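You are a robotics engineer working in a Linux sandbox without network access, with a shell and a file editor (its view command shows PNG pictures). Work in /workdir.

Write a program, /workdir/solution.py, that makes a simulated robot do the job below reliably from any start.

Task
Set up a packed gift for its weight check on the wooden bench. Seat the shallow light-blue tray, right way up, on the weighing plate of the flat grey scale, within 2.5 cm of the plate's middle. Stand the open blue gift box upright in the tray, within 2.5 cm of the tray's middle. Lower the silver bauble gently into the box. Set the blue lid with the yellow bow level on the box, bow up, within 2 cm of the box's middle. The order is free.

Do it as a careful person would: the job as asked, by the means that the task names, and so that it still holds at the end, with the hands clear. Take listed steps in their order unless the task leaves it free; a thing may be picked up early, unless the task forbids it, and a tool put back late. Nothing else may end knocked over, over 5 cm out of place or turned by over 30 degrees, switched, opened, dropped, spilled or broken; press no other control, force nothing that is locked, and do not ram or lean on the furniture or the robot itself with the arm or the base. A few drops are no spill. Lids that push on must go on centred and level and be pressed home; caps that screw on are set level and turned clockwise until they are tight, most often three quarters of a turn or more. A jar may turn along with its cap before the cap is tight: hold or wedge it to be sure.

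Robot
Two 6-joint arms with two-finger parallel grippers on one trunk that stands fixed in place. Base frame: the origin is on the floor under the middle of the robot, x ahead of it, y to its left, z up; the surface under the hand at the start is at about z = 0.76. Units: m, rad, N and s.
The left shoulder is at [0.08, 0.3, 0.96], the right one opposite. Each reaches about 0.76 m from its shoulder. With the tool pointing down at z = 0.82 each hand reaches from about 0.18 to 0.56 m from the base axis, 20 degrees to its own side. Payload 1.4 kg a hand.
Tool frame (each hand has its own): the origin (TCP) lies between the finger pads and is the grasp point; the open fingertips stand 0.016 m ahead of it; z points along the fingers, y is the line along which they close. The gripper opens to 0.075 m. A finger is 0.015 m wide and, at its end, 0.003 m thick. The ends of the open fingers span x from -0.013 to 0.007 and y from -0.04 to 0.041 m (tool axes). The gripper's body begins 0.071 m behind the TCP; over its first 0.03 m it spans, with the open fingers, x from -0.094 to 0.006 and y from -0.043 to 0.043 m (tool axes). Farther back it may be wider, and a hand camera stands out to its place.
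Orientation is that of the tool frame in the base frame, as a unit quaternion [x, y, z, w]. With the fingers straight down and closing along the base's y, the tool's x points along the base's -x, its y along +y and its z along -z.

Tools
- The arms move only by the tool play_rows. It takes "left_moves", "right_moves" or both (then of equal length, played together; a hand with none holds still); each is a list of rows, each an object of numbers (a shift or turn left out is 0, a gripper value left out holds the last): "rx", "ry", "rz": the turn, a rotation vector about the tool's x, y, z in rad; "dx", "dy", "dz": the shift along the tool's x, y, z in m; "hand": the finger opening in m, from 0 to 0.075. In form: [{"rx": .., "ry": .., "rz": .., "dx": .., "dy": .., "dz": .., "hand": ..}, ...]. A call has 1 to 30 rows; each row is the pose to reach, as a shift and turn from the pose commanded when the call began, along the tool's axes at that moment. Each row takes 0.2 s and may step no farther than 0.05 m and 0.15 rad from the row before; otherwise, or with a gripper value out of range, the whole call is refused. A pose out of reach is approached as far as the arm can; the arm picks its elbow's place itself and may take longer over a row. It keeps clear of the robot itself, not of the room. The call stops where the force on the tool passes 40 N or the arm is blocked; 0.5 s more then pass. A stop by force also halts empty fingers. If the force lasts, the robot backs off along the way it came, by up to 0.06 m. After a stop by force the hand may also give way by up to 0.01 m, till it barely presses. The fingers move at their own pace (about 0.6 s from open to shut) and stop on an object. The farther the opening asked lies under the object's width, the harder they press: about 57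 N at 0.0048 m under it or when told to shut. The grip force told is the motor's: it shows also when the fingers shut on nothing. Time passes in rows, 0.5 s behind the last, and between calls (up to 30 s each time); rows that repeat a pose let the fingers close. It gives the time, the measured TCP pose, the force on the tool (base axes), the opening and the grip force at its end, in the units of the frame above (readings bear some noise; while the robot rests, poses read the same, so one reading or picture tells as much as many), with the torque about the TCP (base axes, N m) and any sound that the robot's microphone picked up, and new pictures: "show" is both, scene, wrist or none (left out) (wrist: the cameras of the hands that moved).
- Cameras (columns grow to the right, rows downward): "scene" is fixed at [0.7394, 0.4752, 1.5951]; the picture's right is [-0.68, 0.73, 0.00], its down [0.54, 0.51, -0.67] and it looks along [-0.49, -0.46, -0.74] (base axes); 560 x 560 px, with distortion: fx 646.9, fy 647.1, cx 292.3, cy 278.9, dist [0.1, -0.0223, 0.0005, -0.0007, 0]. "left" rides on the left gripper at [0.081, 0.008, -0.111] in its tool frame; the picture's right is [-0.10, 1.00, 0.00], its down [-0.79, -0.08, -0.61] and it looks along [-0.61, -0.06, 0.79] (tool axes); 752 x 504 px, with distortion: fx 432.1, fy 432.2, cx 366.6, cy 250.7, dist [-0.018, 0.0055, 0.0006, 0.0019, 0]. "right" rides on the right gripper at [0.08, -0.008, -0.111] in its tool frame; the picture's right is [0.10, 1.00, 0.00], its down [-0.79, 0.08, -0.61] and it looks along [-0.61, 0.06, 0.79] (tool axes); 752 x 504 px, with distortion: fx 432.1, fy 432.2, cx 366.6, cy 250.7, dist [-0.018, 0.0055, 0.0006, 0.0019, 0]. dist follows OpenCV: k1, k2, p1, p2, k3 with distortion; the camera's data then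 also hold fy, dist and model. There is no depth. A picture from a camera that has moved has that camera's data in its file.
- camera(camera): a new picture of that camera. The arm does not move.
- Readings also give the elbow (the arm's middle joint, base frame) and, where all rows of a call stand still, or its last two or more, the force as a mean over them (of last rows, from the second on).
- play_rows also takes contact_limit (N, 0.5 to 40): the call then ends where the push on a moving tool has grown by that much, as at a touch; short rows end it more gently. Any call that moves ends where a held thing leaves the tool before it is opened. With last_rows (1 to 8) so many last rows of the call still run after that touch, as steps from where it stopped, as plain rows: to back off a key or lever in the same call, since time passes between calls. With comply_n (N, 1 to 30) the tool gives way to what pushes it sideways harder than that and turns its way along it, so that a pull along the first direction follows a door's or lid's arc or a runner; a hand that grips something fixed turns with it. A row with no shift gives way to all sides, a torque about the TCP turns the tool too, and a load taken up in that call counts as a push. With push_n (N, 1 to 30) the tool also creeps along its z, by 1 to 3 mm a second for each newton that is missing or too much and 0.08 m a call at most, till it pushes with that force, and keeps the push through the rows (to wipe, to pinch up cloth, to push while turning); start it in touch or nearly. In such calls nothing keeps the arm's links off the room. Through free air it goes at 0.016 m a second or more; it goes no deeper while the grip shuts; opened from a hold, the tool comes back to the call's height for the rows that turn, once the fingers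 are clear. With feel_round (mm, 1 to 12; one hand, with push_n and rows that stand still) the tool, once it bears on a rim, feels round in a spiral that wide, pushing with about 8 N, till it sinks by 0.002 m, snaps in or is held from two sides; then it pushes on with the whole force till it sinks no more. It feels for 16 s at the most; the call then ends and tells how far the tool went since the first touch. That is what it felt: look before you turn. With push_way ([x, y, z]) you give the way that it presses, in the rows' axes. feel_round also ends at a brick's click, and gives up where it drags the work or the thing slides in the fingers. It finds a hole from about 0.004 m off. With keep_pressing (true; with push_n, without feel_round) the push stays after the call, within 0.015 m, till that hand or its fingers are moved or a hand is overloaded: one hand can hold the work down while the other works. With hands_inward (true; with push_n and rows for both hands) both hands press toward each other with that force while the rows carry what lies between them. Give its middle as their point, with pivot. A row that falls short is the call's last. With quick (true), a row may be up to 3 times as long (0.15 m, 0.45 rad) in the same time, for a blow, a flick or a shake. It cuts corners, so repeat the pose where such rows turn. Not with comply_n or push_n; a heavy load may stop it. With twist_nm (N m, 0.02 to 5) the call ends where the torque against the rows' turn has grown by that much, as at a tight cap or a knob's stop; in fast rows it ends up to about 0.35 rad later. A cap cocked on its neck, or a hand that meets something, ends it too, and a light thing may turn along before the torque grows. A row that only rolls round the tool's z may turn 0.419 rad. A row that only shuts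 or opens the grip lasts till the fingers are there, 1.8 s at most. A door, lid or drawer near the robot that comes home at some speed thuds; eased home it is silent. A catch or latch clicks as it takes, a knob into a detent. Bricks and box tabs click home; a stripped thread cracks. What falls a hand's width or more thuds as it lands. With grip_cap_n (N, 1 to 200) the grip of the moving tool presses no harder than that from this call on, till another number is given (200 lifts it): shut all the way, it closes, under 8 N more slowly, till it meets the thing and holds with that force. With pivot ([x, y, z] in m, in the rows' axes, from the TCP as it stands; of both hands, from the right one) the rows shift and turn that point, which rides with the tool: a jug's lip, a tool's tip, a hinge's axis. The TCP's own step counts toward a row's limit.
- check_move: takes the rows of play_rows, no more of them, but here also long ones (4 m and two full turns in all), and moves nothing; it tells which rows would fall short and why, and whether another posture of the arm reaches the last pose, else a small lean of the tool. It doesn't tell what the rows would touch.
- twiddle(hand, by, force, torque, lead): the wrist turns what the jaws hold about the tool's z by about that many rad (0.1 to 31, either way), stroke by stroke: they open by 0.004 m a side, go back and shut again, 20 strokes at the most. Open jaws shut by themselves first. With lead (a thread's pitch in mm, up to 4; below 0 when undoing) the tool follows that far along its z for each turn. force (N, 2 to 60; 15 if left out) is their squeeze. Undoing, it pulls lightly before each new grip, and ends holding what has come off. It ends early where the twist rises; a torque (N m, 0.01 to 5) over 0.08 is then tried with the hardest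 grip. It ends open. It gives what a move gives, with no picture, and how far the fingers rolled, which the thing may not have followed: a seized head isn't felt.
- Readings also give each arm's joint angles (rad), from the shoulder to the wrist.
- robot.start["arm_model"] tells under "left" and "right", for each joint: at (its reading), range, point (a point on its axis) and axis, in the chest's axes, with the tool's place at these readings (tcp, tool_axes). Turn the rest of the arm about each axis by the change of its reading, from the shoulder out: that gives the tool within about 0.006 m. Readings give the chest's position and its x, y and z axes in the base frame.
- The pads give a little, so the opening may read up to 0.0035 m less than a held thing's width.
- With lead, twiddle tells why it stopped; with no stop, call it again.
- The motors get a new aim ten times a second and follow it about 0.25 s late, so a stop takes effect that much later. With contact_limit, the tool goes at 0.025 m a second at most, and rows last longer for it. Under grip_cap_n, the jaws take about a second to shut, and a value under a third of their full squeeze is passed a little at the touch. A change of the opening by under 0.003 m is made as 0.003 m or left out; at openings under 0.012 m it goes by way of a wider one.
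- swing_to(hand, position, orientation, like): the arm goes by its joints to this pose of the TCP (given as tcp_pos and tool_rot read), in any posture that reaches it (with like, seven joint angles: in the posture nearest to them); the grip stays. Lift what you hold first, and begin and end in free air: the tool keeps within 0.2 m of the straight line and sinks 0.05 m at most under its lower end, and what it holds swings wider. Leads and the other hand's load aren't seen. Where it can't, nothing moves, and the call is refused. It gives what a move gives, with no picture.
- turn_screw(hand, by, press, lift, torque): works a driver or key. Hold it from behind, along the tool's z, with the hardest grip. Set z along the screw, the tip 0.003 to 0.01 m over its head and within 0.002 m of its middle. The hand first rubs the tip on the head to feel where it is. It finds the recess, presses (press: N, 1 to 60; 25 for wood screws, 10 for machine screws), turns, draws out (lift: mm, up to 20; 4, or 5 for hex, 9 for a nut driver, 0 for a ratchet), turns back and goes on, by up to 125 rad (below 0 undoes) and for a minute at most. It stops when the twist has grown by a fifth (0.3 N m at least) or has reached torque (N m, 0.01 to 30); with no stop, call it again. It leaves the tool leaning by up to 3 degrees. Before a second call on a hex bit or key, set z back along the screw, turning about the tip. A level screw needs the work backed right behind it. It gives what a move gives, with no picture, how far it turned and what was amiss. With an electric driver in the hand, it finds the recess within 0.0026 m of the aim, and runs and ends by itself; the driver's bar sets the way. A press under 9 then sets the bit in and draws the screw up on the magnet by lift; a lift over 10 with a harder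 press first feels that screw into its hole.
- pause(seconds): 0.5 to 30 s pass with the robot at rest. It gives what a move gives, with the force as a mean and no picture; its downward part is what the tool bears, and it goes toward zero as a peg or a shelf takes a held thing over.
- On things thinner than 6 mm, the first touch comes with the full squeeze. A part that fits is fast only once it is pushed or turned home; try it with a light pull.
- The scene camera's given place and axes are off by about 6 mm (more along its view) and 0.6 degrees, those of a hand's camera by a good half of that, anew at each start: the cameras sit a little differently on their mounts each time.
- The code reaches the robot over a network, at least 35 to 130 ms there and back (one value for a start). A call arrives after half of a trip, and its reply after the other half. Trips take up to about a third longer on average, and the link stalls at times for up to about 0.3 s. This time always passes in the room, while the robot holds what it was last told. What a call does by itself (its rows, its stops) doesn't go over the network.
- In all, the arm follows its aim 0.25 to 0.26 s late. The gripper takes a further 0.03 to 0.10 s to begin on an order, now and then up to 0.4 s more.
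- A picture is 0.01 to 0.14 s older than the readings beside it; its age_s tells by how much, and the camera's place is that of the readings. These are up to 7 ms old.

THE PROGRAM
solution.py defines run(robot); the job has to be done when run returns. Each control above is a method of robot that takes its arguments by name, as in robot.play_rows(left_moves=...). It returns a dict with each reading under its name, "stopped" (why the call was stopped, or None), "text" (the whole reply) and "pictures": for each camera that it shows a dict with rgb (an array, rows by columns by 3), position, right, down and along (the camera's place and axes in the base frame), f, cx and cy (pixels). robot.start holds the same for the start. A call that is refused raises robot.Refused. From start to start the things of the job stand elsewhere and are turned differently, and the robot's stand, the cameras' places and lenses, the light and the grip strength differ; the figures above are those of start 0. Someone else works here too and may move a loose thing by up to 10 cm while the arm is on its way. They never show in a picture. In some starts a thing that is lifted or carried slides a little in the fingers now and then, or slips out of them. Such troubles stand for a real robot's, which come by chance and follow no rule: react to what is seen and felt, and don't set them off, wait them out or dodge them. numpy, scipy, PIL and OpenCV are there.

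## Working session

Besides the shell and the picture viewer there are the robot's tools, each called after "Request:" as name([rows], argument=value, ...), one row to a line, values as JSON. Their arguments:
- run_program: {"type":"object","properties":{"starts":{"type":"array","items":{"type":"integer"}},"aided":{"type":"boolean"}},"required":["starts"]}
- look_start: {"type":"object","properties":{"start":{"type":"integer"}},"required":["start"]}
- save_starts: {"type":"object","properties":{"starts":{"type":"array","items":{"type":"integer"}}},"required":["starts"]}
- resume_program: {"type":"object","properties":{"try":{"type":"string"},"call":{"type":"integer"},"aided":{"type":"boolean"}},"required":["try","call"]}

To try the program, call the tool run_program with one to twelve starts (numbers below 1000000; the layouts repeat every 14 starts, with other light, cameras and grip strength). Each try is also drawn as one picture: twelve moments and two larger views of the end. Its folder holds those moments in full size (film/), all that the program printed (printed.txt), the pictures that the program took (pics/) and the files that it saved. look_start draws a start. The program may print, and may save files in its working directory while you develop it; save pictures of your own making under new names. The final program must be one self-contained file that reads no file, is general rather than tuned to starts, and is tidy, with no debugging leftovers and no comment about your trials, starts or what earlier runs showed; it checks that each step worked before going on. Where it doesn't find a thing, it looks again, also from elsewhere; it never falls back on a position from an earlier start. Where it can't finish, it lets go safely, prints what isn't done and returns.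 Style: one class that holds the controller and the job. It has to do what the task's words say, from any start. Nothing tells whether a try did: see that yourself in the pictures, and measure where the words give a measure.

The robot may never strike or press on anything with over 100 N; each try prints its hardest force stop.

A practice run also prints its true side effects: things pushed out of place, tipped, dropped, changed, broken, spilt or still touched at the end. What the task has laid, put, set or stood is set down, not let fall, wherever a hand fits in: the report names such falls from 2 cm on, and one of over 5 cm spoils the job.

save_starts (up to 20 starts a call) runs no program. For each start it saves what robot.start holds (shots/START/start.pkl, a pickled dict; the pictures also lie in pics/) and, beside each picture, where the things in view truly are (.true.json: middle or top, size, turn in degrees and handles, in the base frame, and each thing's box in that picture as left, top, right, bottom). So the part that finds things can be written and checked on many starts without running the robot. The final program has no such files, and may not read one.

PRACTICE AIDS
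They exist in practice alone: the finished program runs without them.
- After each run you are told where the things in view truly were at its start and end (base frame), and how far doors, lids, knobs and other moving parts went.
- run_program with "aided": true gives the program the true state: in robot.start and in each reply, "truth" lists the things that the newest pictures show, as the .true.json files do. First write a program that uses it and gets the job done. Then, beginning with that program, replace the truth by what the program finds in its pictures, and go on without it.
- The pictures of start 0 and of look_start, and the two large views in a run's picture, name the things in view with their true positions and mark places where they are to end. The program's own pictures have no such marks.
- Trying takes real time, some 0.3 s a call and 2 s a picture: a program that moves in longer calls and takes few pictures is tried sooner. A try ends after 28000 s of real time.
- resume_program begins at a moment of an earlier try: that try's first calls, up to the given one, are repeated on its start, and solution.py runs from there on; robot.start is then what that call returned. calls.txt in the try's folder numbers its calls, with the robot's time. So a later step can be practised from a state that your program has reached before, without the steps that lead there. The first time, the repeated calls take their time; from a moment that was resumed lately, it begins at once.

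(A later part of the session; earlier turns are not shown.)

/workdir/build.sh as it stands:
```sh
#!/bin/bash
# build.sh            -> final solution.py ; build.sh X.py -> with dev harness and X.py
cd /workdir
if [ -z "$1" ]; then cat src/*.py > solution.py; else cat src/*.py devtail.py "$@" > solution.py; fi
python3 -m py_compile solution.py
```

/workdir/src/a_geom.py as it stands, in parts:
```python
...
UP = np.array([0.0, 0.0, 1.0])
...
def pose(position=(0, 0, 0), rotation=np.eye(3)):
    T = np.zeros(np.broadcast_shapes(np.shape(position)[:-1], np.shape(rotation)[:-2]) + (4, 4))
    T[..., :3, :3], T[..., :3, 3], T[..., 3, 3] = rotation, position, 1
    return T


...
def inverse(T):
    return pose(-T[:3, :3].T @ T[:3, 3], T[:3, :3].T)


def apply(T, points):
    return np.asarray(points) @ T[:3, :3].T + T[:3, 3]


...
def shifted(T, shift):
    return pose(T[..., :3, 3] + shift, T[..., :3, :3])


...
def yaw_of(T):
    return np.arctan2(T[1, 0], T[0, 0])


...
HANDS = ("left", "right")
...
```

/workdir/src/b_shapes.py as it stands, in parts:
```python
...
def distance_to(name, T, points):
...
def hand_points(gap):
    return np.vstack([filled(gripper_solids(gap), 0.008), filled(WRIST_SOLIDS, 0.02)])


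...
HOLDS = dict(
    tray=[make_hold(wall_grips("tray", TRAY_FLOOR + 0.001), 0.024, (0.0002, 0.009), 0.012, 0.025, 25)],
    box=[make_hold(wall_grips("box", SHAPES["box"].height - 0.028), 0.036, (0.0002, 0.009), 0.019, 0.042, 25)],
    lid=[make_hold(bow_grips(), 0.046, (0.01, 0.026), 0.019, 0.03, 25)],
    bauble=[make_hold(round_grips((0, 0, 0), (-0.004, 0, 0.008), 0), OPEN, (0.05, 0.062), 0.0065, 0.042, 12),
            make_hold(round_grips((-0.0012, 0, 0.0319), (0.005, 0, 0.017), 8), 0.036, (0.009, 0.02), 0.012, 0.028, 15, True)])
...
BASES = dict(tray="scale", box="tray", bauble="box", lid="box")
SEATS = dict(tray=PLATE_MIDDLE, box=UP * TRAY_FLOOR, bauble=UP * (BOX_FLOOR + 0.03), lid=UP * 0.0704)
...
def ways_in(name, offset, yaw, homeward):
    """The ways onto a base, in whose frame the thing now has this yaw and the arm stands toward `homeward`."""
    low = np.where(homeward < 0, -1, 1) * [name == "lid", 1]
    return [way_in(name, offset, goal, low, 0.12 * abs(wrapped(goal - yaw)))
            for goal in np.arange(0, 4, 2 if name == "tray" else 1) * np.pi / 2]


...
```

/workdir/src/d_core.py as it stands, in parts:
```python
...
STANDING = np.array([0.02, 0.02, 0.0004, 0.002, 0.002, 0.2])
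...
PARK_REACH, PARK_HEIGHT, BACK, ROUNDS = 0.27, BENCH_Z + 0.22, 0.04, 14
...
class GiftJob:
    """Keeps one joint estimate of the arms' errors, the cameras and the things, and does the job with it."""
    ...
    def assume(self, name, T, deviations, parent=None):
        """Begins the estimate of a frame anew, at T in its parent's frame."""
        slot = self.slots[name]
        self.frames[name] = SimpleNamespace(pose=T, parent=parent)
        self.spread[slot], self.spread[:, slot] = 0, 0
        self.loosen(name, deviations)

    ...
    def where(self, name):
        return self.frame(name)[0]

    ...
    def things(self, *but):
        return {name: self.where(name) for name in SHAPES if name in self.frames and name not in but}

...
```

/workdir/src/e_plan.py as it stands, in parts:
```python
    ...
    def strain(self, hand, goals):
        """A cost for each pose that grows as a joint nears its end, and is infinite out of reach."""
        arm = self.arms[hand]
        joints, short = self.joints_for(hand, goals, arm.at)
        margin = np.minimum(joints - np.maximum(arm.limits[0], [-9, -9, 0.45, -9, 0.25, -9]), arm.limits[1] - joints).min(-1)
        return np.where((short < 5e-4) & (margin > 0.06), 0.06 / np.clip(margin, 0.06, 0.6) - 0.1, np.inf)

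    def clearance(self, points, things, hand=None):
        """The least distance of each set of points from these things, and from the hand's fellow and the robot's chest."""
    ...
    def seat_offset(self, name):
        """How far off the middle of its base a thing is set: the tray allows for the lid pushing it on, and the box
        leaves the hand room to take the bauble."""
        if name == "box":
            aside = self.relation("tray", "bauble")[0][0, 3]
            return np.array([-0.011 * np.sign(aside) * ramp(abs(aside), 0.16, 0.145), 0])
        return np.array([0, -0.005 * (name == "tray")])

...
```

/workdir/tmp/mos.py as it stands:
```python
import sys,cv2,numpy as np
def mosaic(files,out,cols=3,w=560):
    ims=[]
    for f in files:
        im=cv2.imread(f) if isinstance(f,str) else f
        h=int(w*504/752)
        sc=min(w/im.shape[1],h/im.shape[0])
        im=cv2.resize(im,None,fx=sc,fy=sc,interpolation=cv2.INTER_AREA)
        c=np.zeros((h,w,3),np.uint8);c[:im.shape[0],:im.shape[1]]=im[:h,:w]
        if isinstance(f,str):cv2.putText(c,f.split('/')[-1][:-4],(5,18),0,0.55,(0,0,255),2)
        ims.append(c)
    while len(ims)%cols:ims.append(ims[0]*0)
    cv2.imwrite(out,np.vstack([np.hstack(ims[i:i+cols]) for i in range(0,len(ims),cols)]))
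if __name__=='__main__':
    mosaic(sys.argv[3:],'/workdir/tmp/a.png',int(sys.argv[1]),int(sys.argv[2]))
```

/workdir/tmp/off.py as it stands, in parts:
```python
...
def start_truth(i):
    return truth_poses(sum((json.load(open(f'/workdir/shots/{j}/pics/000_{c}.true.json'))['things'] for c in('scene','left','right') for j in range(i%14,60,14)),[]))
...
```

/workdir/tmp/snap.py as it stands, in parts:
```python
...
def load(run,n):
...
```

```bash
cd /workdir; cat src/e_plan.py src/f_job.py
```

```text
    # ------------------------------------------------------------ planning

    def strain(self, hand, goals):
        """A cost for each pose that grows as a joint nears its end, and is infinite out of reach."""
        arm = self.arms[hand]
        joints, short = self.joints_for(hand, goals, arm.at)
        margin = np.minimum(joints - np.maximum(arm.limits[0], [-9, -9, 0.45, -9, 0.25, -9]), arm.limits[1] - joints).min(-1)
        return np.where((short < 5e-4) & (margin > 0.06), 0.06 / np.clip(margin, 0.06, 0.6) - 0.1, np.inf)

    def clearance(self, points, things, hand=None):
        """The least distance of each set of points from these things, and from the hand's fellow and the robot's chest."""
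        distances = [distance_to(name, T, points) for name, T in things.items()]
        if hand:
            other = self.arms[fellow(hand)]
            forearm = np.linspace(*arm_chain(other, other.joints)[2][2:4], 6)
            distances += [distance_to("hand", self.where(fellow(hand)), points) - 0.04, distance_to("chest", self.chest, points) - 0.024]
            distances += [np.linalg.norm(points - place, axis=-1) - 0.085 for place in forearm]
        return np.min(distances + [np.full(points.shape[:-1], 1.0)], axis=(0, -1))

    def cost_along(self, hand, tools, things, gap):
        """The cost of each row of tool poses: of the worst strain in it, and of the least room among these things."""
        cost = np.zeros(len(tools))
        for column in tools.swapaxes(0, 1):
            open_ = np.isfinite(cost)
            if open_.any():
                cost[open_] = np.maximum(cost[open_], self.strain(hand, column[open_]))
        points, open_ = hand_points(gap), np.isfinite(cost)
        placed = apply_each(tools[open_].reshape(-1, 4, 4), points)
        room = np.minimum(self.clearance(placed, things, hand), placed[:, points[:, 2] < -0.03, 2].min(1) - BENCH_Z)
        cost[open_] += crowding(room.reshape(-1, tools.shape[1]).min(1))
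        return 2 * cost

    def nearness_to_others(self, tools):
        """A cost for each pose that grows as the hand comes near to things that are not part of the job."""
        unknown = OVER_BENCH[~self.free]
        unknown = unknown[self.clearance(unknown[:, None], self.things()) > 0.06]
        distances = KDTree(unknown[:, :2]).query(apply_each(tools, np.vstack(gripper_solids(OPEN) + WRIST_SOLIDS))[..., :2])[0]
        return 10 * ramp(distances.min(1), 0.12, 0) ** 3

    def seat_offset(self, name):
        """How far off the middle of its base a thing is set: the tray allows for the lid pushing it on, and the box
        leaves the hand room to take the bauble."""
        if name == "box":
            aside = self.relation("tray", "bauble")[0][0, 3]
            return np.array([-0.011 * np.sign(aside) * ramp(abs(aside), 0.16, 0.145), 0])
        return np.array([0, -0.005 * (name == "tray")])

    def choose_way(self, name, hand, hold, grips, costs):
        """The best of these grips (with their costs so far) and the best way to bring a thing onto its base with it."""
        base = self.where(BASES[name])
        homeward = apply(inverse(base), self.arms[hand].points[0])[:2]
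        if name == "bauble":
            ways = ways_down(grips[0], homeward)
        else:
            ways = ways_in(name, self.seat_offset(name), yaw_of(inverse(base) @ self.where(name)), homeward)
        stages = np.array([[*way.poses[:-3:-1], way.poses[0], nudged(way.poses[1], difference(*way.poses[:2]) / 2)] for way in ways])
        tools = base @ stages[:, None] @ grips[None, :, None]
        things = self.things(name, *[BASES[name]] * (name != "bauble"))
        total = self.cost_along(hand, tools.reshape(-1, *tools.shape[2:]), things, hold.widths[1]).reshape(len(ways), -1)
        total += costs + np.array([[way.cost] for way in ways])
        i, j = np.unravel_index(total.argmin(), total.shape)
        return SimpleNamespace(cost=total[i, j], hand=hand, hold=hold, grip=grips[j], way=ways[i])

    def choose_grip(self, name):
        """The best hand, grip and way for bringing a thing to its place. A delicate hold needs a thing to stand as it stood."""
        plans = []
        for hand, hold in product(HANDS, HOLDS[name]):
            if hold.delicate and name in self.handled:
                continue
            tools = self.where(name) @ hold.poses
            raised = shifted(tools, UP * hold.rise)
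            costs = self.cost_along(hand, np.stack([tools, raised, raised @ pose((0, 0, -BACK))], 1), self.things(name), hold.opening)
            costs += hold.costs + (name == "bauble") * self.nearness_to_others(tools)
            costs += sum(0.3 + 0.7 * ramp(apart(hold.poses, plan.grip), 0.06, 0)
                         for thing, plan in self.attempts if (thing, plan.hand) == (name, hand))
            chosen = np.argsort(costs)[:min(np.isfinite(costs).sum(), 1 if name == "bauble" else len(costs))]
            if len(chosen):
                plans.append(self.choose_way(name, hand, hold, hold.poses[chosen], costs[chosen]))
        if not any(np.isfinite(plan.cost) for plan in plans):
            raise Trouble(f"no hand can bring the {name} to its place")
        return min(plans, key=lambda plan: plan.cost)

    def bulk(self, hand, gap=0.0):
        """Points (tool frame) that fill a hand and what it holds."""
        points, load = hand_points(max(gap, self.gap(hand))), self.held_by(hand)
        return np.vstack([points, apply(self.frames[load].pose, thing_points(load))]) if load else points

    def depth(self, hand):
        """How deep a hand or its load reaches in among the things under it; below 0 where it is over them."""
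        return depth_among(self.things(self.held_by(hand)), apply(self.where(hand), self.bulk(hand)))

    def withdraw(self, hand):
        """Lifts a hand out from among things; where it cannot reach straight up, it leans back as it rises."""
        T, rise = self.where(hand), self.depth(hand) + 0.014
        if rise > 0.006:
            outward = (T[:3, 3] - self.arms[hand].points[0]) * [1, 1, 0]
            outward /= np.linalg.norm(outward)
            goals = nudged(T, np.array([np.r_[UP * rise - outward * back, np.cross(outward, UP) * lean]
                                        for back, lean in ((0, 0), (0, 0.08), (0, 0.16), (0.01, 0.16), (0.03, 0.16))]))
            self.glide(hand, goals[np.argmin(np.minimum(self.strain(hand, goals), 9) + 0.5 * np.arange(len(goals)))], 0.015)

    def route(self, hand, goal, gap):
        """The lowest clear way to a pose: it runs sideways near the robot and reaches out along x."""
        start, points, things = self.where(hand), self.bulk(hand, gap), self.things(self.held_by(hand))

        def room_along(way):
            placed = apply_each(way, points)
            return np.minimum(self.clearance(placed, things, hand), placed[..., 2].min(1) - BENCH_Z + 0.006)

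        near, far = sorted((start, goal), key=lambda T: T[0, 3])
        halfway = nudged(start, difference(goal, start) / 2)
        corner = np.array([max(near[0, 3], PARK_REACH), far[1, 3], halfway[2, 3]]) - halfway[:3, 3]
        for bend in (1.0, 0.6, 0.0) if np.linalg.norm(corner) > 0.06 else (0.0,):
            middle = shifted(halfway, bend * corner)
            way = np.vstack([[start], between(start, middle), between(middle, goal)[1:], [goal]])
            wanted = np.min([room_along(way[[end]]) - 0.003 + 0.1 * apart(way, way[end]) for end in (0, -1)], axis=0)
            while way[:, 2, 3].max() < BENCH_Z + 0.36:
                blocked = room_along(way)[1:-1] < np.minimum(wanted, 0.018)[1:-1]
                if not blocked.any():
                    if np.isfinite(self.strain(hand, way[apart(way, start) > 0.02])).all():
                        return way
                    break
                way[:, 2, 3] = taut(way[:, 2, 3] + np.pad(0.007 * (np.convolve(blocked, np.ones(3))[1:-1] > 0), 1))
        raise Trouble(f"the {hand} hand has no clear way")

    def travel(self, hand, goal, gap=None):
        self.withdraw(hand)
        if apart(goal, self.where(hand)) > 0.025:
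            self.sweep(hand, self.route(hand, goal, gap or 0.0), gap=gap)
        elif gap and abs(gap - self.gap(hand)) > 0.003:
            self.set_fingers(hand, gap)

    def watch(self, hand, target):
        """Brings a free hand to where its camera has a good, slanting view of a point."""
        arm, mount = self.arms[hand], self.frames[hand + "_camera"].pose
        ahead = target - arm.points[0]
        sight = mount[:3, :3] @ [0, -0.27, 0.96]
        poses, costs = [], []
        for swing in np.radians([-30, -15, 0, 15, 30]):
            for tilt in np.radians([5, 15, 25, 35, 45]):
                for distance in (0.3, 0.34, 0.38, 0.43, 0.5):
                    axes = hand_axes(np.arctan2(ahead[1], ahead[0]) + swing, tilt)
                    poses.append(pose(target - axes @ (mount[:3, 3] + distance * sight), axes))
                    costs.append(4 * distance + abs(tilt - 0.35) + 0.6 * abs(swing))
        poses = np.array(poses)
        clear = self.clearance(apply_each(poses, hand_points(OPEN)), self.things(), hand)
        costs = costs + self.strain(hand, poses) + crowding(clear / 2.5)
        if not np.isfinite(costs.min()):
            raise Trouble(f"the {hand} hand has no place to watch from")
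        self.travel(hand, poses[costs.argmin()], OPEN)

    def park(self, hand):
        side = 1 if hand == "left" else -1
        self.travel(hand, pose((PARK_REACH, 0.27 * side, PARK_HEIGHT), hand_axes(-0.3 * side, 0.26)), OPEN)

    # ------------------------------------------------------------ finding

    def find(self, name):
        """Looks for a thing from one place after another, till a hand's camera has vouched for it."""
        targets = [self.where(name)[:3, 3]] if name in self.frames else []
        for target in targets + [np.array([x, y, BENCH_Z]) for x, y in LOOKOUTS]:
            hand = HANDS[int(target[1] < 0)]
            self.park(fellow(hand))
            try:
                self.watch(hand, target)
            except Trouble:
                continue
            self.look(hand)
            if (self.seen(name) or self.seek(name)) and name in self.vouched:
                self.park(hand)
                return
        if name != "bauble" or name not in self.handled or not self.is_placed(name):
            raise Trouble(f"the {name} is nowhere to be seen")
        # It left the fingers over the box and has not come out of it: the walls hide it.
        self.vouched.add(name)
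        self.park(hand)

    def confirm(self, names, *cameras):
        """Looks again and makes sure of these things. Of a held bauble, which the fingers hide, their gap tells enough."""
        self.look(*cameras)
        for name in names:
            parent = self.frames[name].parent
            if not (self.seen(name) or name == "bauble" and parent in HANDS and self.holds(parent) or self.seek_near(name)):
                raise Trouble(f"the {name} is not where it was")

    def is_placed(self, name):
        T = self.relation(BASES[name], name)[0]
        return (np.abs(T[:3, 3] - SEATS[name]) < SLACK[name]).all() and lean_of(T) < LEAN_SLACK[name]

    def way_to_middle(self):
        """The level shift that would bring the tray to the middle of the plate."""
        return (apply(self.where("scale"), PLATE_MIDDLE) - self.where("tray")[:3, 3]) * (1 - UP)

    def is_gone(self, name):
        """Whether the current views show something else where a thing should be."""
        match = 0
        for view in self.views.values():
            T = self.relation(view.camera, name)[0]
            match += colour_match(view, name, T[None, :3, :3], T[None, :3, 3], self.others_in(view, name))[0][0]
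        return match < -0.1

    def survey(self):
        """Clears the hands away, looks at everything and notes which things are in their places."""
        for hand in HANDS:
            self.let_go(hand)
        for hand in sorted(HANDS, key=lambda hand: self.where(hand)[0, 3]):
            self.park(hand)
        self.look("scene", *HANDS)
        built_in = {BASES[name] for name in self.placed} | self.placed
        lost = [name for name in SEARCH_ORDER if not self.seen(name) and (name not in built_in or self.is_gone(name))]
        lost = [name for name in lost if not self.seek(name)]
        for name in SEARCH_ORDER:
            if name in lost or name not in self.vouched:
                self.find(name)
        placed = {name for name in BASES if self.is_placed(name)}
        if np.linalg.norm(self.way_to_middle()) > OFF_MIDDLE:
            placed -= {"tray", "lid"}
        for name, base in BASES.items():
            if name in placed and self.frames[name].parent != base:
                self.rest(name, base, SEATS[name][2])
                self.attach(name, base)
        self.placed = placed

    # ------------------------------------------------------------ handling

    def holds(self, hand):
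        least, most = self.hold.widths
        return least <= self.gap(hand) < most and self.readings[hand + "_grip_force"] > 4

    def pick(self, name, hand, hold, grip):
        def above(rise, back=0.0):
            return shifted(self.where(name) @ grip @ pose((0, 0, -back)), UP * rise)

        self.travel(hand, above(hold.rise, BACK), hold.opening)
        self.confirm([name], "scene", hand)
        last = (self.creep, ON_CAP) if hold.delicate else (self.settle, FINE)
        for rise, approach, tolerance in ((hold.rise, self.settle, ROUGH), (0.0, *last)):
            for _ in range(3):
                if not np.isfinite(self.cost_along(hand, above(rise)[None, None], self.things(name), hold.opening)[0]):
                    raise Trouble(f"the {hand} hand cannot get at the {name}")
                approach(hand, above(rise), tolerance)
                self.confirm([name], "scene", hand)
                if self.is_at(hand, above(rise), tolerance):
                    break
            else:
                raise Trouble(f"the {hand} hand does not come to the {name}")
        self.hold, self.taken_at = hold, self.where(hand)
        self.handled.add(name)
        if name == "bauble":
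            self.set_fingers(hand, 0.0, 10, grip_cap_n=7)
        self.set_fingers(hand, 0.0, 6, grip_cap_n=hold.squeeze)
        self.loosen(name, LOOSE)
        self.attach(name, hand)
        if not self.holds(hand):
            raise Trouble(f"the {hand} hand did not get hold of the {name}")
        self.glide(hand, shifted(self.where(hand), UP * 0.02), 0.012)
        self.loosen(name, LOOSE)
        self.confirm([name], "scene", hand)

    def tool_for(self, name, place):
        """The hand's pose that has a held thing at this place in the frame of its base."""
        return self.where(BASES[name]) @ place @ inverse(self.frames[name].pose)

    def steer(self, name, hand, way, stage, cameras, tolerance):
        """Brings a held thing to a stage of its way, by what the cameras show of it and its base."""
        def aim():
            return hand, self.tool_for(name, way.poses[stage]), tolerance, apply(self.frames[name].pose, way.lead)

        for _ in range(4):
            self.settle(*aim())
            self.loosen(name, SHAKEN)
            self.confirm([name], *cameras)
            if not self.seen(BASES[name]) and self.is_gone(BASES[name]):
                raise Trouble(f"the {BASES[name]} is not where it was")
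            if self.is_at(*aim()):
                return
        raise Trouble(f"the {name} does not come over its place")

    def touch_down(self, hand, goal):
        """Lowers a held thing till it bears; at the goal it would just touch."""
        for depth in (0.002, 0.004, 0.006):
            self.glide(hand, shifted(goal, -UP * depth), 0.005, free=False)
            if self.where(hand)[2, 3] < goal[2, 3] + 0.001:
                break

    def fit_in(self, name, hand, way, cameras):
        """Slides a leaning thing till its low side bears and brings it level; says whether it went in."""
        base = self.where(BASES[name])
        for place in way.poses[2:-1]:
            self.glide(hand, base @ place @ inverse(self.frames[name].pose), 0.004, free=False)
        self.loosen(name, LOOSE / 2)
        self.allow_for_push()
        self.confirm([name], *cameras)
        T = self.relation(BASES[name], name)[0]
        highest = apply(T, rounded_ring(*SHAPES[name].half, 0))[:, 2].max()
        return (np.abs(T[:2, 3]) < SLACK[name][:2]).all() and highest < SHAPES[BASES[name]].height - 0.003

    def centre_tray(self, hand, way, cameras):
        """Slides the tray toward the middle of the plate by the held lid, whose rim reaches over the box in it."""
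        for _ in range(3):
            shift = self.way_to_middle()
            if not OFF_MIDDLE / 2 < np.linalg.norm(shift) < 0.05:
                break
            self.glide(hand, shifted(self.tool_for("lid", way.poses[-1]), shift + UP * 0.012), 0.004, free=False)
            tray = self.frames["tray"]
            tray.pose = shifted(tray.pose, shift @ self.where(tray.parent)[:3, :3])
            self.loosen("lid", LOOSE / 2)
            self.allow_for_push()
            self.confirm(["lid"], *cameras)

    def release(self, name, hand, way_out=()):
        self.set_fingers(hand, min(self.gap(hand) + self.hold.parting, OPEN), 3)
        self.attach(name, None)
        self.loosen(name, LOOSE)
        self.allow_for_push()
        for goal in way_out:
            self.glide(hand, goal, 0.012)
        self.withdraw(hand)

    def bring(self, name):
        plan = self.choose_grip(name)
        hand, base, close_fit = plan.hand, BASES[name], name in ("box", "lid")
        self.attempts.append((name, plan))
        self.pick(name, hand, plan.hold, plan.grip)
        plan = self.choose_way(name, hand, plan.hold, inverse(self.frames[name].pose)[None], 0.0)
        if not np.isfinite(plan.cost):
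            raise Trouble(f"the {name} hangs so that it cannot be brought to its place")
        way, cameras = plan.way, ("scene", hand)
        self.travel(hand, self.tool_for(name, way.poses[0]))
        self.loosen(name, LOOSE / 2)
        self.look(*cameras)
        if close_fit or not self.seen(base) or name == "tray" and not self.seen(name):
            self.watch(fellow(hand), apply(self.where(base), SEATS[name]))
            cameras = ("scene", fellow(hand))
            self.confirm([name, base], *cameras)
        for _ in range(3):
            self.steer(name, hand, way, 0, cameras, ROUGH)
            self.steer(name, hand, way, 1, cameras, ROUGH if name == "tray" else FINE)
            if not close_fit or self.fit_in(name, hand, way, cameras):
                break
        else:
            raise Trouble(f"the {name} does not go in")
        if name == "lid":
            self.centre_tray(hand, way, cameras)
        self.touch_down(hand, self.tool_for(name, way.poses[-1]))
        self.release(name, hand, self.tool_for(name, way.poses[1::-1]) if name == "bauble" else ())
        if name == "bauble":
            self.drop_estimate(name)
        self.look(*cameras)

    def drop_estimate(self, name):
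        """Takes it that a thing has come to stand on what is under it."""
        T = self.where(name)
        floor = floor_at(name, self.things(name), T[None, :3, 3])[0] + SHAPES[name].radius
        self.assume(name, flat_pose(*T[:2, 3], floor, yaw_of(T)), 2 * LOOSE)

    def let_go(self, hand):
        """Sets down what a hand still holds: where it was taken up if there is a way there, else where it is."""
        name = self.held_by(hand)
        if name and self.holds(hand):
            with suppress(Trouble):
                self.park(fellow(hand))
                self.travel(hand, shifted(self.taken_at, UP * self.hold.rise))
            self.touch_down(hand, shifted(self.where(hand), UP * min(self.depth(hand), 0)))
            self.release(name, hand)
        elif name:
            self.release(name, hand)
            self.drop_estimate(name)
            self.vouched.discard(name)

    # ------------------------------------------------------------ the job

    def say(self, text):
        print(text)

    def begin(self):
        for camera, picture in self.robot.start["pictures"].items():
            self.take(camera, picture)
        for name in SEARCH_ORDER:
            self.seek(name)

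    def run(self):
        self.begin()
        for rounds_left in range(ROUNDS, -1, -1):
            try:
                self.survey()
                # A tray with the box in it is not lifted again; it is slid into place with the lid.
                waiting = [name for name in BASES if name not in self.placed and (name != "tray" or "box" not in self.placed)]
                if not waiting or not rounds_left:
                    break
                self.bring(waiting[0])
            except (Trouble, self.robot.Refused) as trouble:
                self.say(f"Trouble: {trouble}.")
        waiting = [name for name in BASES if name not in self.placed]
        self.say(f"Not in place: {', '.join(waiting)}." if waiting else "The gift is packed and stands on the scale.")


def run(robot):
    GiftJob(robot).run()
```

```bash
cd /workdir; cat devtail.py; cat empty.py; cat tmp/t13.py; cat tmp/d.sh
```

```text
import pickle, time
RESUME=None
np.set_printoptions(precision=1, suppress=True, linewidth=200)
NAMES={'weighing tray':'tray','gift box':'box','box lid':'lid','parcel scale':'scale','round bauble':'bauble'}
class Spy:
    def __init__(s,robot):
        s.r=robot;s.start=robot.start;s.Refused=robot.Refused;s.n=0;s.truth=robot.start.get('truth');s.log=[];s.pics=3
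    def __getattr__(s,name):
        def f(**k):
            o=getattr(s.r,name)(**k);s.n+=1;s.pics+=len(o.get('pictures') or {})
            if o.get('truth'):s.truth=o['truth']
            s.log.append((name,k,{a:b for a,b in o.items() if a!='pictures'}))
            return o
        return f
def mmdeg(d):return np.r_[d[:3]*1000,np.degrees(d[3:])]
class DevJob(GiftJob):
    def __init__(s,robot):
        s.f=open('dev.txt','w',buffering=1);spy=Spy(robot)
        if RESUME:spy.start=pickle.load(open('/workdir/shots/0/start.pkl','rb'))
        super().__init__(spy);s.grip=np.eye(4)
    def p(s,*a):print('#%d'%s.robot.n,*a,file=s.f)
    def say(s,t):s.p('SAY',t);print(t)
    def take(s,camera,picture):
        state=pickle.dumps((s.frames,s.arms,s.spread,s.readings and {k:v for k,v in s.readings.items() if k!='pictures'}))
        before=s.things()
        super().take(camera,picture);v=s.views[camera];out=''
        pickle.dump((camera,{k:(cv2.imencode('.png',x)[1] if k=='rgb' else x) for k,x in picture.items()},state),open('snap%03d.pkl'%s.robot.n if s.robot.n else 'snap000%s.pkl'%camera,'wb'))
        for n in before:
            if n in v.seen:f=v.seen[n];out+=' %s:%d/%d/%.2f/%.2f/s%.0f'%(n,f.count,f.against,f.share,f.hue,f.surprise)
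            else:
                f=s.best_fit(v,n)
                if f is not None:out+=' (%s:%d/%d/%.2f/%.2f)'%(n,f.count,f.against,f.share,f.hue)
        s.p('look',camera,'pic',s.robot.pics-1,out)
    def truth(s,*names):
        for t in s.robot.truth or ():
            n=NAMES.get(t['name'])
            if n in names and 'centre' in t:
                e=''
                if n in s.frames:
                    T=s.where(n);e='est %s yaw %.1f lean %.1f'%(T[:3,3]*1000,np.degrees(yaw_of(T)),np.degrees(lean_of(T)))
                s.p('   truth',n,t['centre'],t['foot_top_z'],t['yaw'],t['tilt'],e)
    def sweep(s,hand,way,*a,**k):
        goal=way[-1];d0=apart(goal,s.where(hand))
        try:super().sweep(hand,way,*a,**k)
        finally:s.p('glide',hand,'%.0f'%(d0*1000),'to',(goal[:3,3]*1000).round(),'top %.0f'%(way[:,2,3].max()*1000),'err',mmdeg(difference(s.where(hand),goal)),'F',s.readings[hand+'_force'],'gap',s.gap(hand))
    def set_fingers(s,hand,gap,*a,**k):
        r=super().set_fingers(hand,gap,*a,**k);s.p('fingers',hand,gap,k,'->',s.gap(hand),s.readings[hand+'_grip_force'],r or '');return r
    def choose_grip(s,name,*a,**k):
        p=super().choose_grip(name,*a,**k);T=s.where(name)@p.grip;P=s.where(BASES[name])@p.way.poses[-1];G=P@p.grip;hd=lambda T:np.degrees(np.arctan2(-T[0,1],T[1,1]))
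        s.p('PLAN %s%s %s tilt %.0f>%.0f hd %.0f>%.0f at %s seat %s c%.2f'%(name,'(cap)'*p.hold.delicate,p.hand,np.degrees(np.arccos(-T[2,2])),np.degrees(np.arccos(-G[2,2])),hd(T),hd(G),((G-P)[:2,3]*1000).round(),((p.way.poses[-1][:3,3]-SEATS[name])*1000).round(),p.cost));s.grip=p.grip;return p
    def choose_way(s,name,hand,hold,grips,costs):
        p=super().choose_way(name,hand,hold,grips,costs)
        if np.ndim(costs)==0:G=s.where(BASES[name])@p.way.poses[-1]@p.grip;s.p('WAY tilt %.0f hd %.0f seat %s c%.2f'%(np.degrees(np.arccos(-G[2,2])),np.degrees(np.arctan2(-G[0,1],G[1,1])),((p.way.poses[-1][:3,3]-SEATS[name])*1000).round(),p.cost))
        return p
    def settle(s,hand,goal,tol,*a,**k):
        n=s.robot.n;super().settle(hand,goal,tol,*a,**k);e=s.miss(hand,goal,tol,*a)[0];s.p('settle %d calls miss %.1f'%(s.robot.n-n,np.linalg.norm(e)),mmdeg(e*tol))
    def creep(s,hand,goal,tol):
        n=s.robot.n;super().creep(hand,goal,tol);e=s.miss(hand,goal,tol)[0];s.p('creep %d calls miss %.1f'%(s.robot.n-n,np.linalg.norm(e)),mmdeg(e*tol))
    def confirm(s,names,*c):
        try:super().confirm(names,*c)
        finally:
          if names:
            n=names[0];s.truth(*names)
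            if s.frames[n].parent in HANDS:s.p('   in hand',mmdeg(difference(inverse(s.frames[n].pose),s.grip)))
            if len(names)>1 or s.is_placed(n):
                T=s.relation(BASES[n],n)[0];s.p('   rel',n,(T[:3,3]-SEATS[n])*1000,'yaw %.1f lean %.1f doubt %.1f'%(np.degrees(wrapped(yaw_of(T),np.pi/2)),np.degrees(lean_of(T)),1000*s.doubt(BASES[n],n)))
    def fit_in(s,*a):
        r=super().fit_in(*a);s.p('FIT_IN',a[0],r);return r
    def seek_near(s,name):
        r=super().seek_near(name);s.p('seek_near',name,r);return r
    def begin(s):
        if not RESUME:return super().begin()
        import glob
        s.frames,s.arms,s.spread,s.readings,s.vouched,s.placed,s.taken_at,s.free,*more=pickle.load(open('/workdir/runs/'+RESUME[0]+'/state%03d.pkl'%RESUME[1],'rb'));s.robot.n=RESUME[1]
        if more:s.hold,s.handled=more
    def survey(s):
        pickle.dump((s.frames,s.arms,s.spread,{k:v for k,v in s.readings.items() if k!='pictures'},s.vouched,s.placed,s.taken_at,s.free,s.hold,s.handled),open('state%03d.pkl'%s.robot.n,'wb'))
        s.p('SURVEY');super().survey();s.truth(*SHAPES);s.p('placed',s.placed,*['%s %s %.1f'%(n,(s.relation(BASES[n],n)[0][:3,3]-SEATS[n])*1000,np.degrees(lean_of(s.relation(BASES[n],n)[0]))) for n in s.placed])
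    def seek(s,name,*a,**k):
        r=super().seek(name,*a,**k);s.p('seek',name,r,s.where(name)[:3,3]*1000 if r else '',[c for c,v in s.views.items() if name in v.seen]);return r
    def done(s):
        pickle.dump(s.robot.log,open('log.pkl','wb'))
def run(robot):
    j=DevJob(robot)
    try:j.run()
    except Exception:
        import traceback;j.p('CRASH',traceback.format_exc());print('CRASH')
    finally:j.done()
_ct=GiftJob.centre_tray
def ct(s,*a):
    s.p('CENTRE before',s.way_to_middle()*1000);_ct(s,*a);s.p('CENTRE after',s.way_to_middle()*1000)
DevJob.centre_tray=ct
ROUNDS=7
exec(open('/workdir/tmp/off.py').read())
def desc(j,n,p):
    T=j.where(n)@p.grip;P=j.where(BASES[n])@p.way.poses[-1];G=P@p.grip
    hd=lambda T:np.degrees(np.arctan2(-T[0,1],T[1,1]));tl=lambda T:np.degrees(np.arccos(-T[2,2]))
    el=[j.joints_for(p.hand,X,j.arms[p.hand].at)[0][2] for X in (T,shifted(T,UP*p.hold.rise),j.where(BASES[n])@p.way.poses[0]@p.grip,G)]
    cl=lambda X,g:1000*j.clearance(apply(X,hand_points(g)),j.things(n))
    x=' seat %s room %.0f/%.0f'%(((P[:3,3]-apply(j.where('box'),SEATS[n]))*1000).round().astype(int),cl(T,p.hold.opening),cl(G,p.hold.widths[1])) if n=='bauble' else ''
    return '%s %s t%.0f>%.0f hd %.0f>%.0f%s el %.2f c%.2f|'%('cap' if p.hold.delicate else n,p.hand[0],tl(T),tl(G),hd(T),hd(G),x,min(el),p.cost)
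for i in (map(int,sys.argv[1:]) if sys.argv[1:] else range(14)):
    s=pickle.load(open(f'/workdir/shots/{i}/start.pkl','rb'));j=GiftJob(SimpleNamespace(start=s));TP=start_truth(i)
    for n,T in TP.items():j.assume(n,T,STANDING)
    d=OVER_BENCH-TP['scale'][:3,3]-[0.042,0.371,0];j.free=np.hypot(d[:,0]/0.085,d[:,1]/0.1)>1
    out='';t=time.time()
    for n,base in BASES.items():
        B=j.where(base)
        try:
            p=j.choose_grip(n);out+=desc(j,n,p) if n=='bauble' or len(sys.argv)>14 else ''
            if p.hold.delicate:
                j.handled.add(n)
                try:out+=desc(j,n,j.choose_grip(n))
                except Trouble as e:out+=str(e)
            j.assume(n,B@p.way.poses[-1],STANDING)
        except Trouble as e:out+=str(e)+'|';j.assume(n,B@pose(SEATS[n]),STANDING)
    print(i,'%.1f'%(time.time()-t),out,flush=True)
#!/bin/bash
# d.sh RUNPREFIX from to [grep -v pattern]
awk -v a=$2 -v b=$3 '{n=substr($1,2)+0; if(n>=a&&n<=b)print}' $(ls -d /workdir/runs/$1* | head -1)/dev.txt | grep -vE "${4:-zzzz}" | cut -c1-${W:-190}
```

```bash
cd /workdir; ./build.sh empty.py; sed -i 's/if n==.bauble. or len(sys.argv)>14 else/if 1 else/' tmp/t13.py; (OMP_NUM_THREADS=1 python3 tmp/t13.py 0 1 2 3 4 5 6 > tmp/o1.txt 2>&1 &  OMP_NUM_THREADS=1 python3 tmp/t13.py 7 8 9 10 11 12 13 > tmp/o2.txt 2>&1; wait); cat tmp/o1.txt tmp/o2.txt
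```

```text
0 21.4 tray l t9>9 hd -90>-90 el 0.82 c0.46|box r t29>29 hd 10>-0 el 1.02 c0.54|bauble l t33>33 hd -33>0 seat [0 0 0] room 8/7 el 1.13 c6.93|lid l t37>37 hd -81>-0 el 1.08 c0.88|
1 16.0 tray l t29>29 hd -0>-0 el 0.99 c0.53|box r t37>37 hd -9>-0 el 0.85 c0.80|bauble l t33>37 hd -4>-0 seat [8 0 0] room 39/7 el 0.84 c5.75|lid r t53>53 hd 50>-0 el 1.01 c1.12|
2 34.4 tray l t25>25 hd -0>-0 el 1.06 c0.44|box r t25>25 hd 16>-0 el 1.05 c0.47|bauble l t21>33 hd 3>-0 seat [0 0 0] room 30/7 el 0.88 c5.03|lid r t37>37 hd 79>-0 el 1.09 c0.85|
3 13.2 tray l t37>37 hd -90>-90 el 0.78 c1.10|box r t33>33 hd -10>0 el 0.94 c0.64|bauble l t49>45 hd 23>0 seat [24  0  0] room 32/6 el 0.65 c10.00|lid r t45>45 hd 98>-0 el 1.01 c1.08|
4 9.3 tray l t41>41 hd -0>-0 el 0.78 c0.93|box r t45>45 hd 19>-0 el 0.99 c0.85|cap l t57>53 hd 25>-20 seat [8 0 0] room 24/14 el 0.75 c12.83|bauble l t49>61 hd 5>0 seat [24  0 36] room 44/7 el 0.75 c26.04|lid r t53>53 hd -3>-0 el 0.89 c1.17|
5 14.3 tray l t37>37 hd -0>-0 el 0.61 c1.43|box r t49>49 hd -10>0 el 0.93 c0.93|cap l t61>57 hd 15>0 seat [24  0  0] room 25/20 el 0.92 c10.26|bauble l t37>49 hd -5>0 seat [16  0 16] room 25/6 el 0.68 c14.42|lid l t53>53 hd -7>-0 el 0.92 c1.11|
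6 21.6 tray l t29>29 hd -0>-0 el 0.83 c0.85|box r t37>37 hd 22>-0 el 0.92 c0.75|bauble l t21>41 hd -60>-0 seat [16  0  0] room 21/7 el 0.87 c4.63|lid l t41>41 hd 12>-0 el 0.82 c1.95|
7 14.1 tray l t29>29 hd -0>-0 el 0.99 c0.58|box r t37>37 hd -7>-0 el 0.92 c0.72|bauble l t45>41 hd -21>0 seat [16  0  0] room 15/7 el 0.87 c6.21|lid l t41>41 hd -21>-0 el 0.82 c4.97|
8 22.6 tray l t9>9 hd -90>-90 el 0.82 c0.38|box r t29>29 hd -12>-0 el 0.96 c0.57|bauble l t29>29 hd 5>-0 seat [0 0 0] room 32/7 el 1.05 c4.81|lid l t37>37 hd -93>-0 el 1.14 c0.88|
9 13.8 tray l t41>41 hd -0>-0 el 1.02 c0.73|box r t49>49 hd -22>-0 el 0.90 c0.98|cap l t61>57 hd 22>-0 seat [24  0  0] room 24/20 el 0.94 c11.41|bauble l t49>49 hd 2>-0 seat [16  0 16] room 37/6 el 0.72 c15.49|lid l t53>53 hd 26>-0 el 0.95 c2.03|
10 9.7 tray l t41>41 hd -0>-0 el 0.78 c0.91|box r t45>45 hd -16>-0 el 0.99 c0.84|cap l t61>53 hd 24>-20 seat [8 0 0] room 30/14 el 0.82 c13.46|bauble l t49>61 hd 4>0 seat [24  0 36] room 53/7 el 0.75 c27.24|lid r t53>53 hd 67>-0 el 0.89 c1.29|
11 22.7 no hand can bring the tray to its place|box r t33>33 hd 19>-0 el 1.00 c0.63|bauble l t25>33 hd -2>-0 seat [0 0 0] room 27/7 el 0.81 c4.91|no hand can bring the lid to its place|
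12 26.1 tray l t21>21 hd -90>-90 el 0.86 c1.26|box r t25>25 hd 5>0 el 1.05 c0.45|bauble l t29>33 hd 7>0 seat [0 0 0] room 42/7 el 0.89 c5.51|lid r t37>37 hd 95>-0 el 1.09 c0.91|
13 16.3 tray l t29>29 hd -0>-0 el 0.83 c0.83|box r t41>41 hd -42>-0 el 1.03 c0.81|bauble l t49>41 hd 9>-0 seat [16  0  0] room 31/7 el 0.91 c5.80|lid l t41>41 hd -7>-0 el 0.90 c1.26|
```

```bash
cd /workdir; cat tmp/off.py; cat > tmp/t35.py <<'E'
exec(open('/workdir/tmp/off.py').read())
for i in range(14):
    TP=start_truth(i);print(i,*['%s(%.3f %.3f %.0f)'%(n,*T[:2,3],np.degrees(yaw_of(T))) for n,T in TP.items()])
E
python3 tmp/t35.py; W=170 tmp/d.sh 024_start25 0 40 'look|settle|truth' | head -40
```

```text
import time,sys,pickle,json,numpy as np,cv2,glob
sys.path.insert(0,'/workdir/tmp')
from mos import mosaic
np.set_printoptions(precision=2,suppress=True,linewidth=200)
exec(compile(''.join(open(f).read() for f in sorted(glob.glob('/workdir/src/*.py'))),'all','exec'))
NAMES={'weighing tray':'tray','gift box':'box','box lid':'lid','parcel scale':'scale','round bauble':'bauble'}
def truth_poses(truth):
    out={}
    for t in truth:
        if t['name'] in NAMES and 'centre' in t:
            n=NAMES[t['name']];c=t['centre']
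            out[n]=flat_pose(c[0],c[1],t['foot_top_z'][0]+(0.03 if n=='bauble' else 0),np.radians(t['yaw']))
    return out
def start_truth(i):
    return truth_poses(sum((json.load(open(f'/workdir/shots/{j}/pics/000_{c}.true.json'))['things'] for c in('scene','left','right') for j in range(i%14,60,14)),[]))
def start_job(i):
    s=pickle.load(open(f'/workdir/shots/{i}/start.pkl','rb'));j=GiftJob(SimpleNamespace(start=s))
    for c in ('scene','left','right'):j.take(c,s['pictures'][c])
    for n in ('scale','box','tray','lid','bauble'):j.seek(n)
    return j
def wire(im,view,pts,sc,col):
    if pts[:,2].min()>0.01:
        cv2.polylines(im,[cv2.convexHull(((project(view,pts)[0]+0.5)*sc).astype(np.int32))],True,col,1,cv2.LINE_AA)
0 tray(0.324 0.339 -90) box(0.377 -0.181 -80) bauble(0.589 0.160 177) lid(0.291 0.076 -81) scale(0.540 0.030 -90)
1 tray(0.428 0.383 -90) box(0.388 -0.212 -9) bauble(0.612 0.198 -94) lid(0.358 0.083 -130) scale(0.590 0.030 -90)
2 tray(0.391 0.268 -90) box(0.400 -0.258 16) bauble(0.571 0.139 -27) lid(0.282 -0.024 79) scale(0.540 -0.020 -90)
3 tray(0.329 0.240 -90) box(0.453 -0.264 80) bauble(0.630 0.174 3) lid(0.380 -0.012 -82) scale(0.590 -0.020 -90)
4 tray(0.504 0.295 -90) box(0.556 -0.221 19) bauble(0.711 0.164 55) lid(0.421 0.087 -3) scale(0.640 -0.020 -90)
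5 tray(0.377 0.213 -90) box(0.511 -0.213 80) bauble(0.661 0.183 105) lid(0.418 0.032 173) scale(0.640 0.030 -90)
6 tray(0.348 0.265 -90) box(0.443 -0.262 -68) bauble(0.527 0.162 -180) lid(0.367 -0.065 -168) scale(0.590 0.030 -90)
7 tray(0.363 0.233 -90) box(0.537 -0.223 -7) bauble(0.696 0.167 9) lid(0.351 0.030 -21) scale(0.590 0.030 -90)
8 tray(0.320 0.302 -90) box(0.455 -0.180 168) bauble(0.611 0.193 55) lid(0.279 0.029 -93) scale(0.540 0.030 -90)
9 tray(0.472 0.357 -90) box(0.466 -0.253 158) bauble(0.700 0.204 162) lid(0.389 -0.004 26) scale(0.640 0.030 -90)
10 tray(0.436 0.245 -90) box(0.546 -0.282 -106) bauble(0.709 0.174 94) lid(0.406 -0.044 67) scale(0.640 -0.020 -90)
11 tray(0.272 0.182 -90) box(0.612 -0.202 -71) bauble(0.598 0.136 -92) lid(0.310 -0.051 146) scale(0.540 -0.020 -90)
12 tray(0.308 0.210 -90) box(0.468 -0.207 95) bauble(0.612 0.155 -23) lid(0.293 -0.100 -85) scale(0.540 -0.020 -90)
13 tray(0.351 0.275 -90) box(0.484 -0.208 138) bauble(0.709 0.199 -41) lid(0.371 0.034 -7) scale(0.590 0.030 -90)
#0 seek scale True [536.5 -12.4 760. ] ['scene', 'right', 'left']
#0 seek box True [ 611.  -195.8  760. ] ['scene', 'right']
#0 seek tray True [273.6 187.2 759.9] ['scene', 'left']
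#0 seek lid True [311.1 -46.1 760. ] ['scene', 'right']
#0 seek bauble True [599.  140.4 790. ] ['scene']
#0 SURVEY
#1 glide left 111 to [270. 270. 980.] top 980 err [ 0.8 -0.7  1.5 -0.2 -0.3  0.4] F [0.2, 0.7, -2.0] gap 0.075
#2 glide right 169 to [ 270. -270.  980.] top 980 err [-0.5  0.1 -0.7 -0.1  0.2  0.3] F [0.3, -0.6, -1.1] gap 0.075
#5 placed set()
#5 PLAN tray left tilt 13>13 hd -90>-90 at [-69.   6.] seat [ 0. -6.  0.] c0.56
#7 glide left 205 to [197. 202. 847.] top 975 err [-1.5  1.  -1.   0.1 -0.1 -0.2] F [-0.3, 0.5, 1.8] gap 0.0244
#10 glide left 37 to [195. 191. 808.] top 842 err [-0.7  1.5  4.7 -0.4 -0.1 -0.3] F [1.0, 0.6, 2.4] gap 0.0244
#10 SAY Trouble: the left arm did not finish its move (it fell short).
#10 SURVEY
#12 glide left 236 to [270. 270. 980.] top 980 err [-0.7  0.6 -2.8  1.2  0.9 -0.1] F [-3.2, -0.9, -1.6] gap 0.0746
#15 placed set()
#15 PLAN tray right tilt 33>33 hd 0>0 at [-10. -84.] seat [ 0. -6.  0.] c0.64
#16 glide right 402 to [232. 101. 840.] top 977 err [  11.2 -374.    93.1   -2.3   12.    11.6] F [2.7, -0.1, 0.3] gap 0.0244
#16 SAY Trouble: the right arm did not finish its move (it fell short).
#16 SURVEY
#17 glide right 56 to [ 270. -270.  980.] top 980 err [ 0.  -0.1 -1.2  0.1 -0.1 -0.6] F [-3.1, 1.1, -2.2] gap 0.075
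#20 placed set()
#20 PLAN tray left tilt 17>17 hd 0>0 at [-8. 83.] seat [ 0. -6.  0.] c0.88
#21 glide left 138 to [244. 268. 846.] top 978 err [ 7.3  0.6 33.   0.4  0.5 -4.6] F [-0.2, 0.4, 1.8] gap 0.024
#21 SAY Trouble: the left arm did not finish its move (it fell short).
#21 SURVEY
#22 glide left 105 to [270. 270. 980.] top 980 err [-0.8  1.5 -2.1 -0.3 -0.3  0.7] F [-2.1, -0.3, -2.3] gap 0.075
#25 placed set()
#25 PLAN tray right tilt 33>33 hd 0>0 at [-10. -84.] seat [ 0. -6.  0.] c0.94
#26 glide right 399 to [232. 100. 840.] top 979 err [  12.3 -369.1   93.1   -1.9   11.1   10.7] F [1.0, -0.6, 1.9] gap 0.0242
#26 SAY Trouble: the right arm did not finish its move (it fell short).
#26 SURVEY
#27 glide right 56 to [ 270. -270.  980.] top 980 err [-0.8 -0.3  0.3 -0.2  0.1 -0.1] F [-1.6, 1.6, -2.3] gap 0.0746
#30 placed set()
#30 PLAN tray left tilt 17>17 hd 0>0 at [-8. 83.] seat [ 0. -6.  0.] c1.18
#31 glide left 138 to [244. 267. 846.] top 978 err [ 7.3 -1.5 31.6 -0.3  0.3 -4.5] F [1.8, -0.4, 1.7] gap 0.0242
#31 SAY Trouble: the left arm did not finish its move (it fell short).
#31 SURVEY
#32 glide left 106 to [270. 270. 980.] top 980 err [ 0.3  0.1  0.7  0.2 -0.3 -0.2] F [-2.5, -1.8, -1.9] gap 0.075
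#35 placed set()
```

View /workdir/shots/11/pics/000_scene.png

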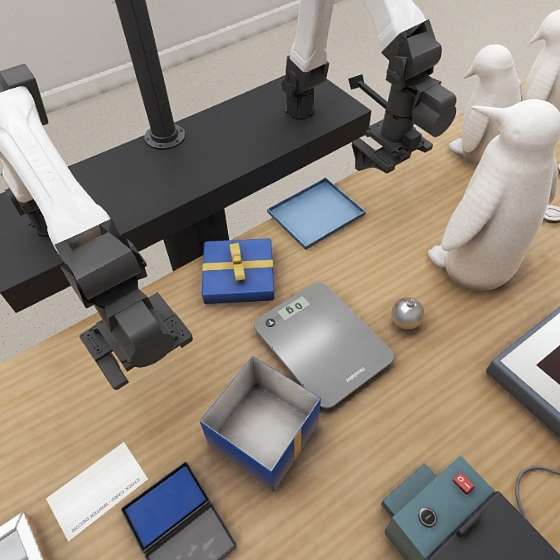

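```bash
cd /workdir; cat > tmp/t36.py <<'E'
exec(open('/workdir/tmp/off.py').read())
i=11
s=pickle.load(open(f'/workdir/shots/{i}/start.pkl','rb'));j=GiftJob(SimpleNamespace(start=s));TP=start_truth(i)
print(j.arms['left'].limits)
for n,T in TP.items():j.assume(n,T,STANDING)
hd=lambda T:np.degrees(np.arctan2(-T[0,1],T[1,1]));tl=lambda T:np.degrees(np.arccos(-T[2,2]))
for n in ('tray','lid'):
    if n=='lid':
        j.assume('tray',TP['scale']@pose(SEATS['tray']),STANDING);j.assume('box',j.where('tray')@pose(SEATS['box']),STANDING);j.assume('bauble',j.where('box')@pose(SEATS['bauble']),STANDING)
    hold=HOLDS[n][0]
    for hand in HANDS:
        tools=j.where(n)@hold.poses
        raised=shifted(tools,UP*hold.rise);rows=np.stack([tools,raised,raised@pose((0,0,-BACK))],1)
        st=np.max([j.strain(hand,rows[:,k]) for k in range(3)],0)
        base=j.where(BASES[n]);homeward=apply(inverse(base),j.arms[hand].points[0])[:2]
        ways=ways_in(n,j.seat_offset(n),0,homeward)
        st2=np.min([np.max([j.strain(hand,base@P@hold.poses) for P in w.poses[[0,-1]]],0) for w in ways],0)
        pts=hand_points(hold.opening)
        for k in np.where(np.isfinite(st)&np.isfinite(st2))[0]:
            c=[distance_to('chest',j.chest,apply(T,pts)).min()*1000 for T in rows[k]]
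            if min(c)>5:print(n,hand,(tools[k][:3,3]*1000).round(),'hd %.0f tilt %.0f'%(hd(tools[k]),tl(tools[k])),'strain %.2f %.2f'%(st[k],st2[k]),np.round(c),(j.clearance(apply(tools[k],pts),j.things(n))*1000).round())
E
python3 tmp/t36.py; ls -t tmp | head -20; ls runs | tail -8
```

```text
[[-2.58 -1.54  0.03 -1.54  0.03 -2.06]
 [ 3.02  2.06  3.05  1.54  3.11  2.06]]
tray left [236. 265. 783.] hd -0 tilt 9 strain 0.06 0.86 [17. 17. 11.] 187.0
tray left [250. 266. 783.] hd -0 tilt 13 strain 0.06 0.37 [ 9. 24. 15.] 187.0
tray right [237.  98. 783.] hd -0 tilt 5 strain 0.02 0.63 [25. 50. 74.] 41.0
tray right [236.  98. 783.] hd -0 tilt 9 strain 0.01 0.06 [17. 42. 69.] 44.0
tray right [235.  98. 783.] hd -0 tilt 13 strain 0.00 0.01 [ 9. 34. 64.] 47.0
tray right [251.  98. 783.] hd -0 tilt 9 strain 0.01 0.33 [17. 42. 82.] 39.0
tray right [250.  98. 783.] hd -0 tilt 13 strain 0.00 0.05 [ 9. 34. 73.] 41.0
tray right [265.  98. 783.] hd -0 tilt 13 strain 0.01 0.21 [ 9. 34. 73.] 35.0
tray right [294.  98. 783.] hd -0 tilt 21 strain 0.00 0.10 [ 9. 18. 53.] 31.0
lid right [302. -46. 811.] hd -34 tilt 29 strain 0.03 0.26 [22. 37. 65.] 103.0
lid right [301. -45. 810.] hd -34 tilt 33 strain 0.04 0.05 [14. 28. 53.] 103.0
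t36.py
t35.py
o1.txt
o2.txt
t13.py
new2.pkl
new1.pkl
old2.pkl
old1.pkl
t34.py
a.png
b.png
t33.py
snap.py
t32.py
t31.py
t30.py
bound.pkl
t29.py
src_bak5
024_start14
024_start16
024_start22
024_start25
024_start26
024_start34
025_start0
026_start0
```

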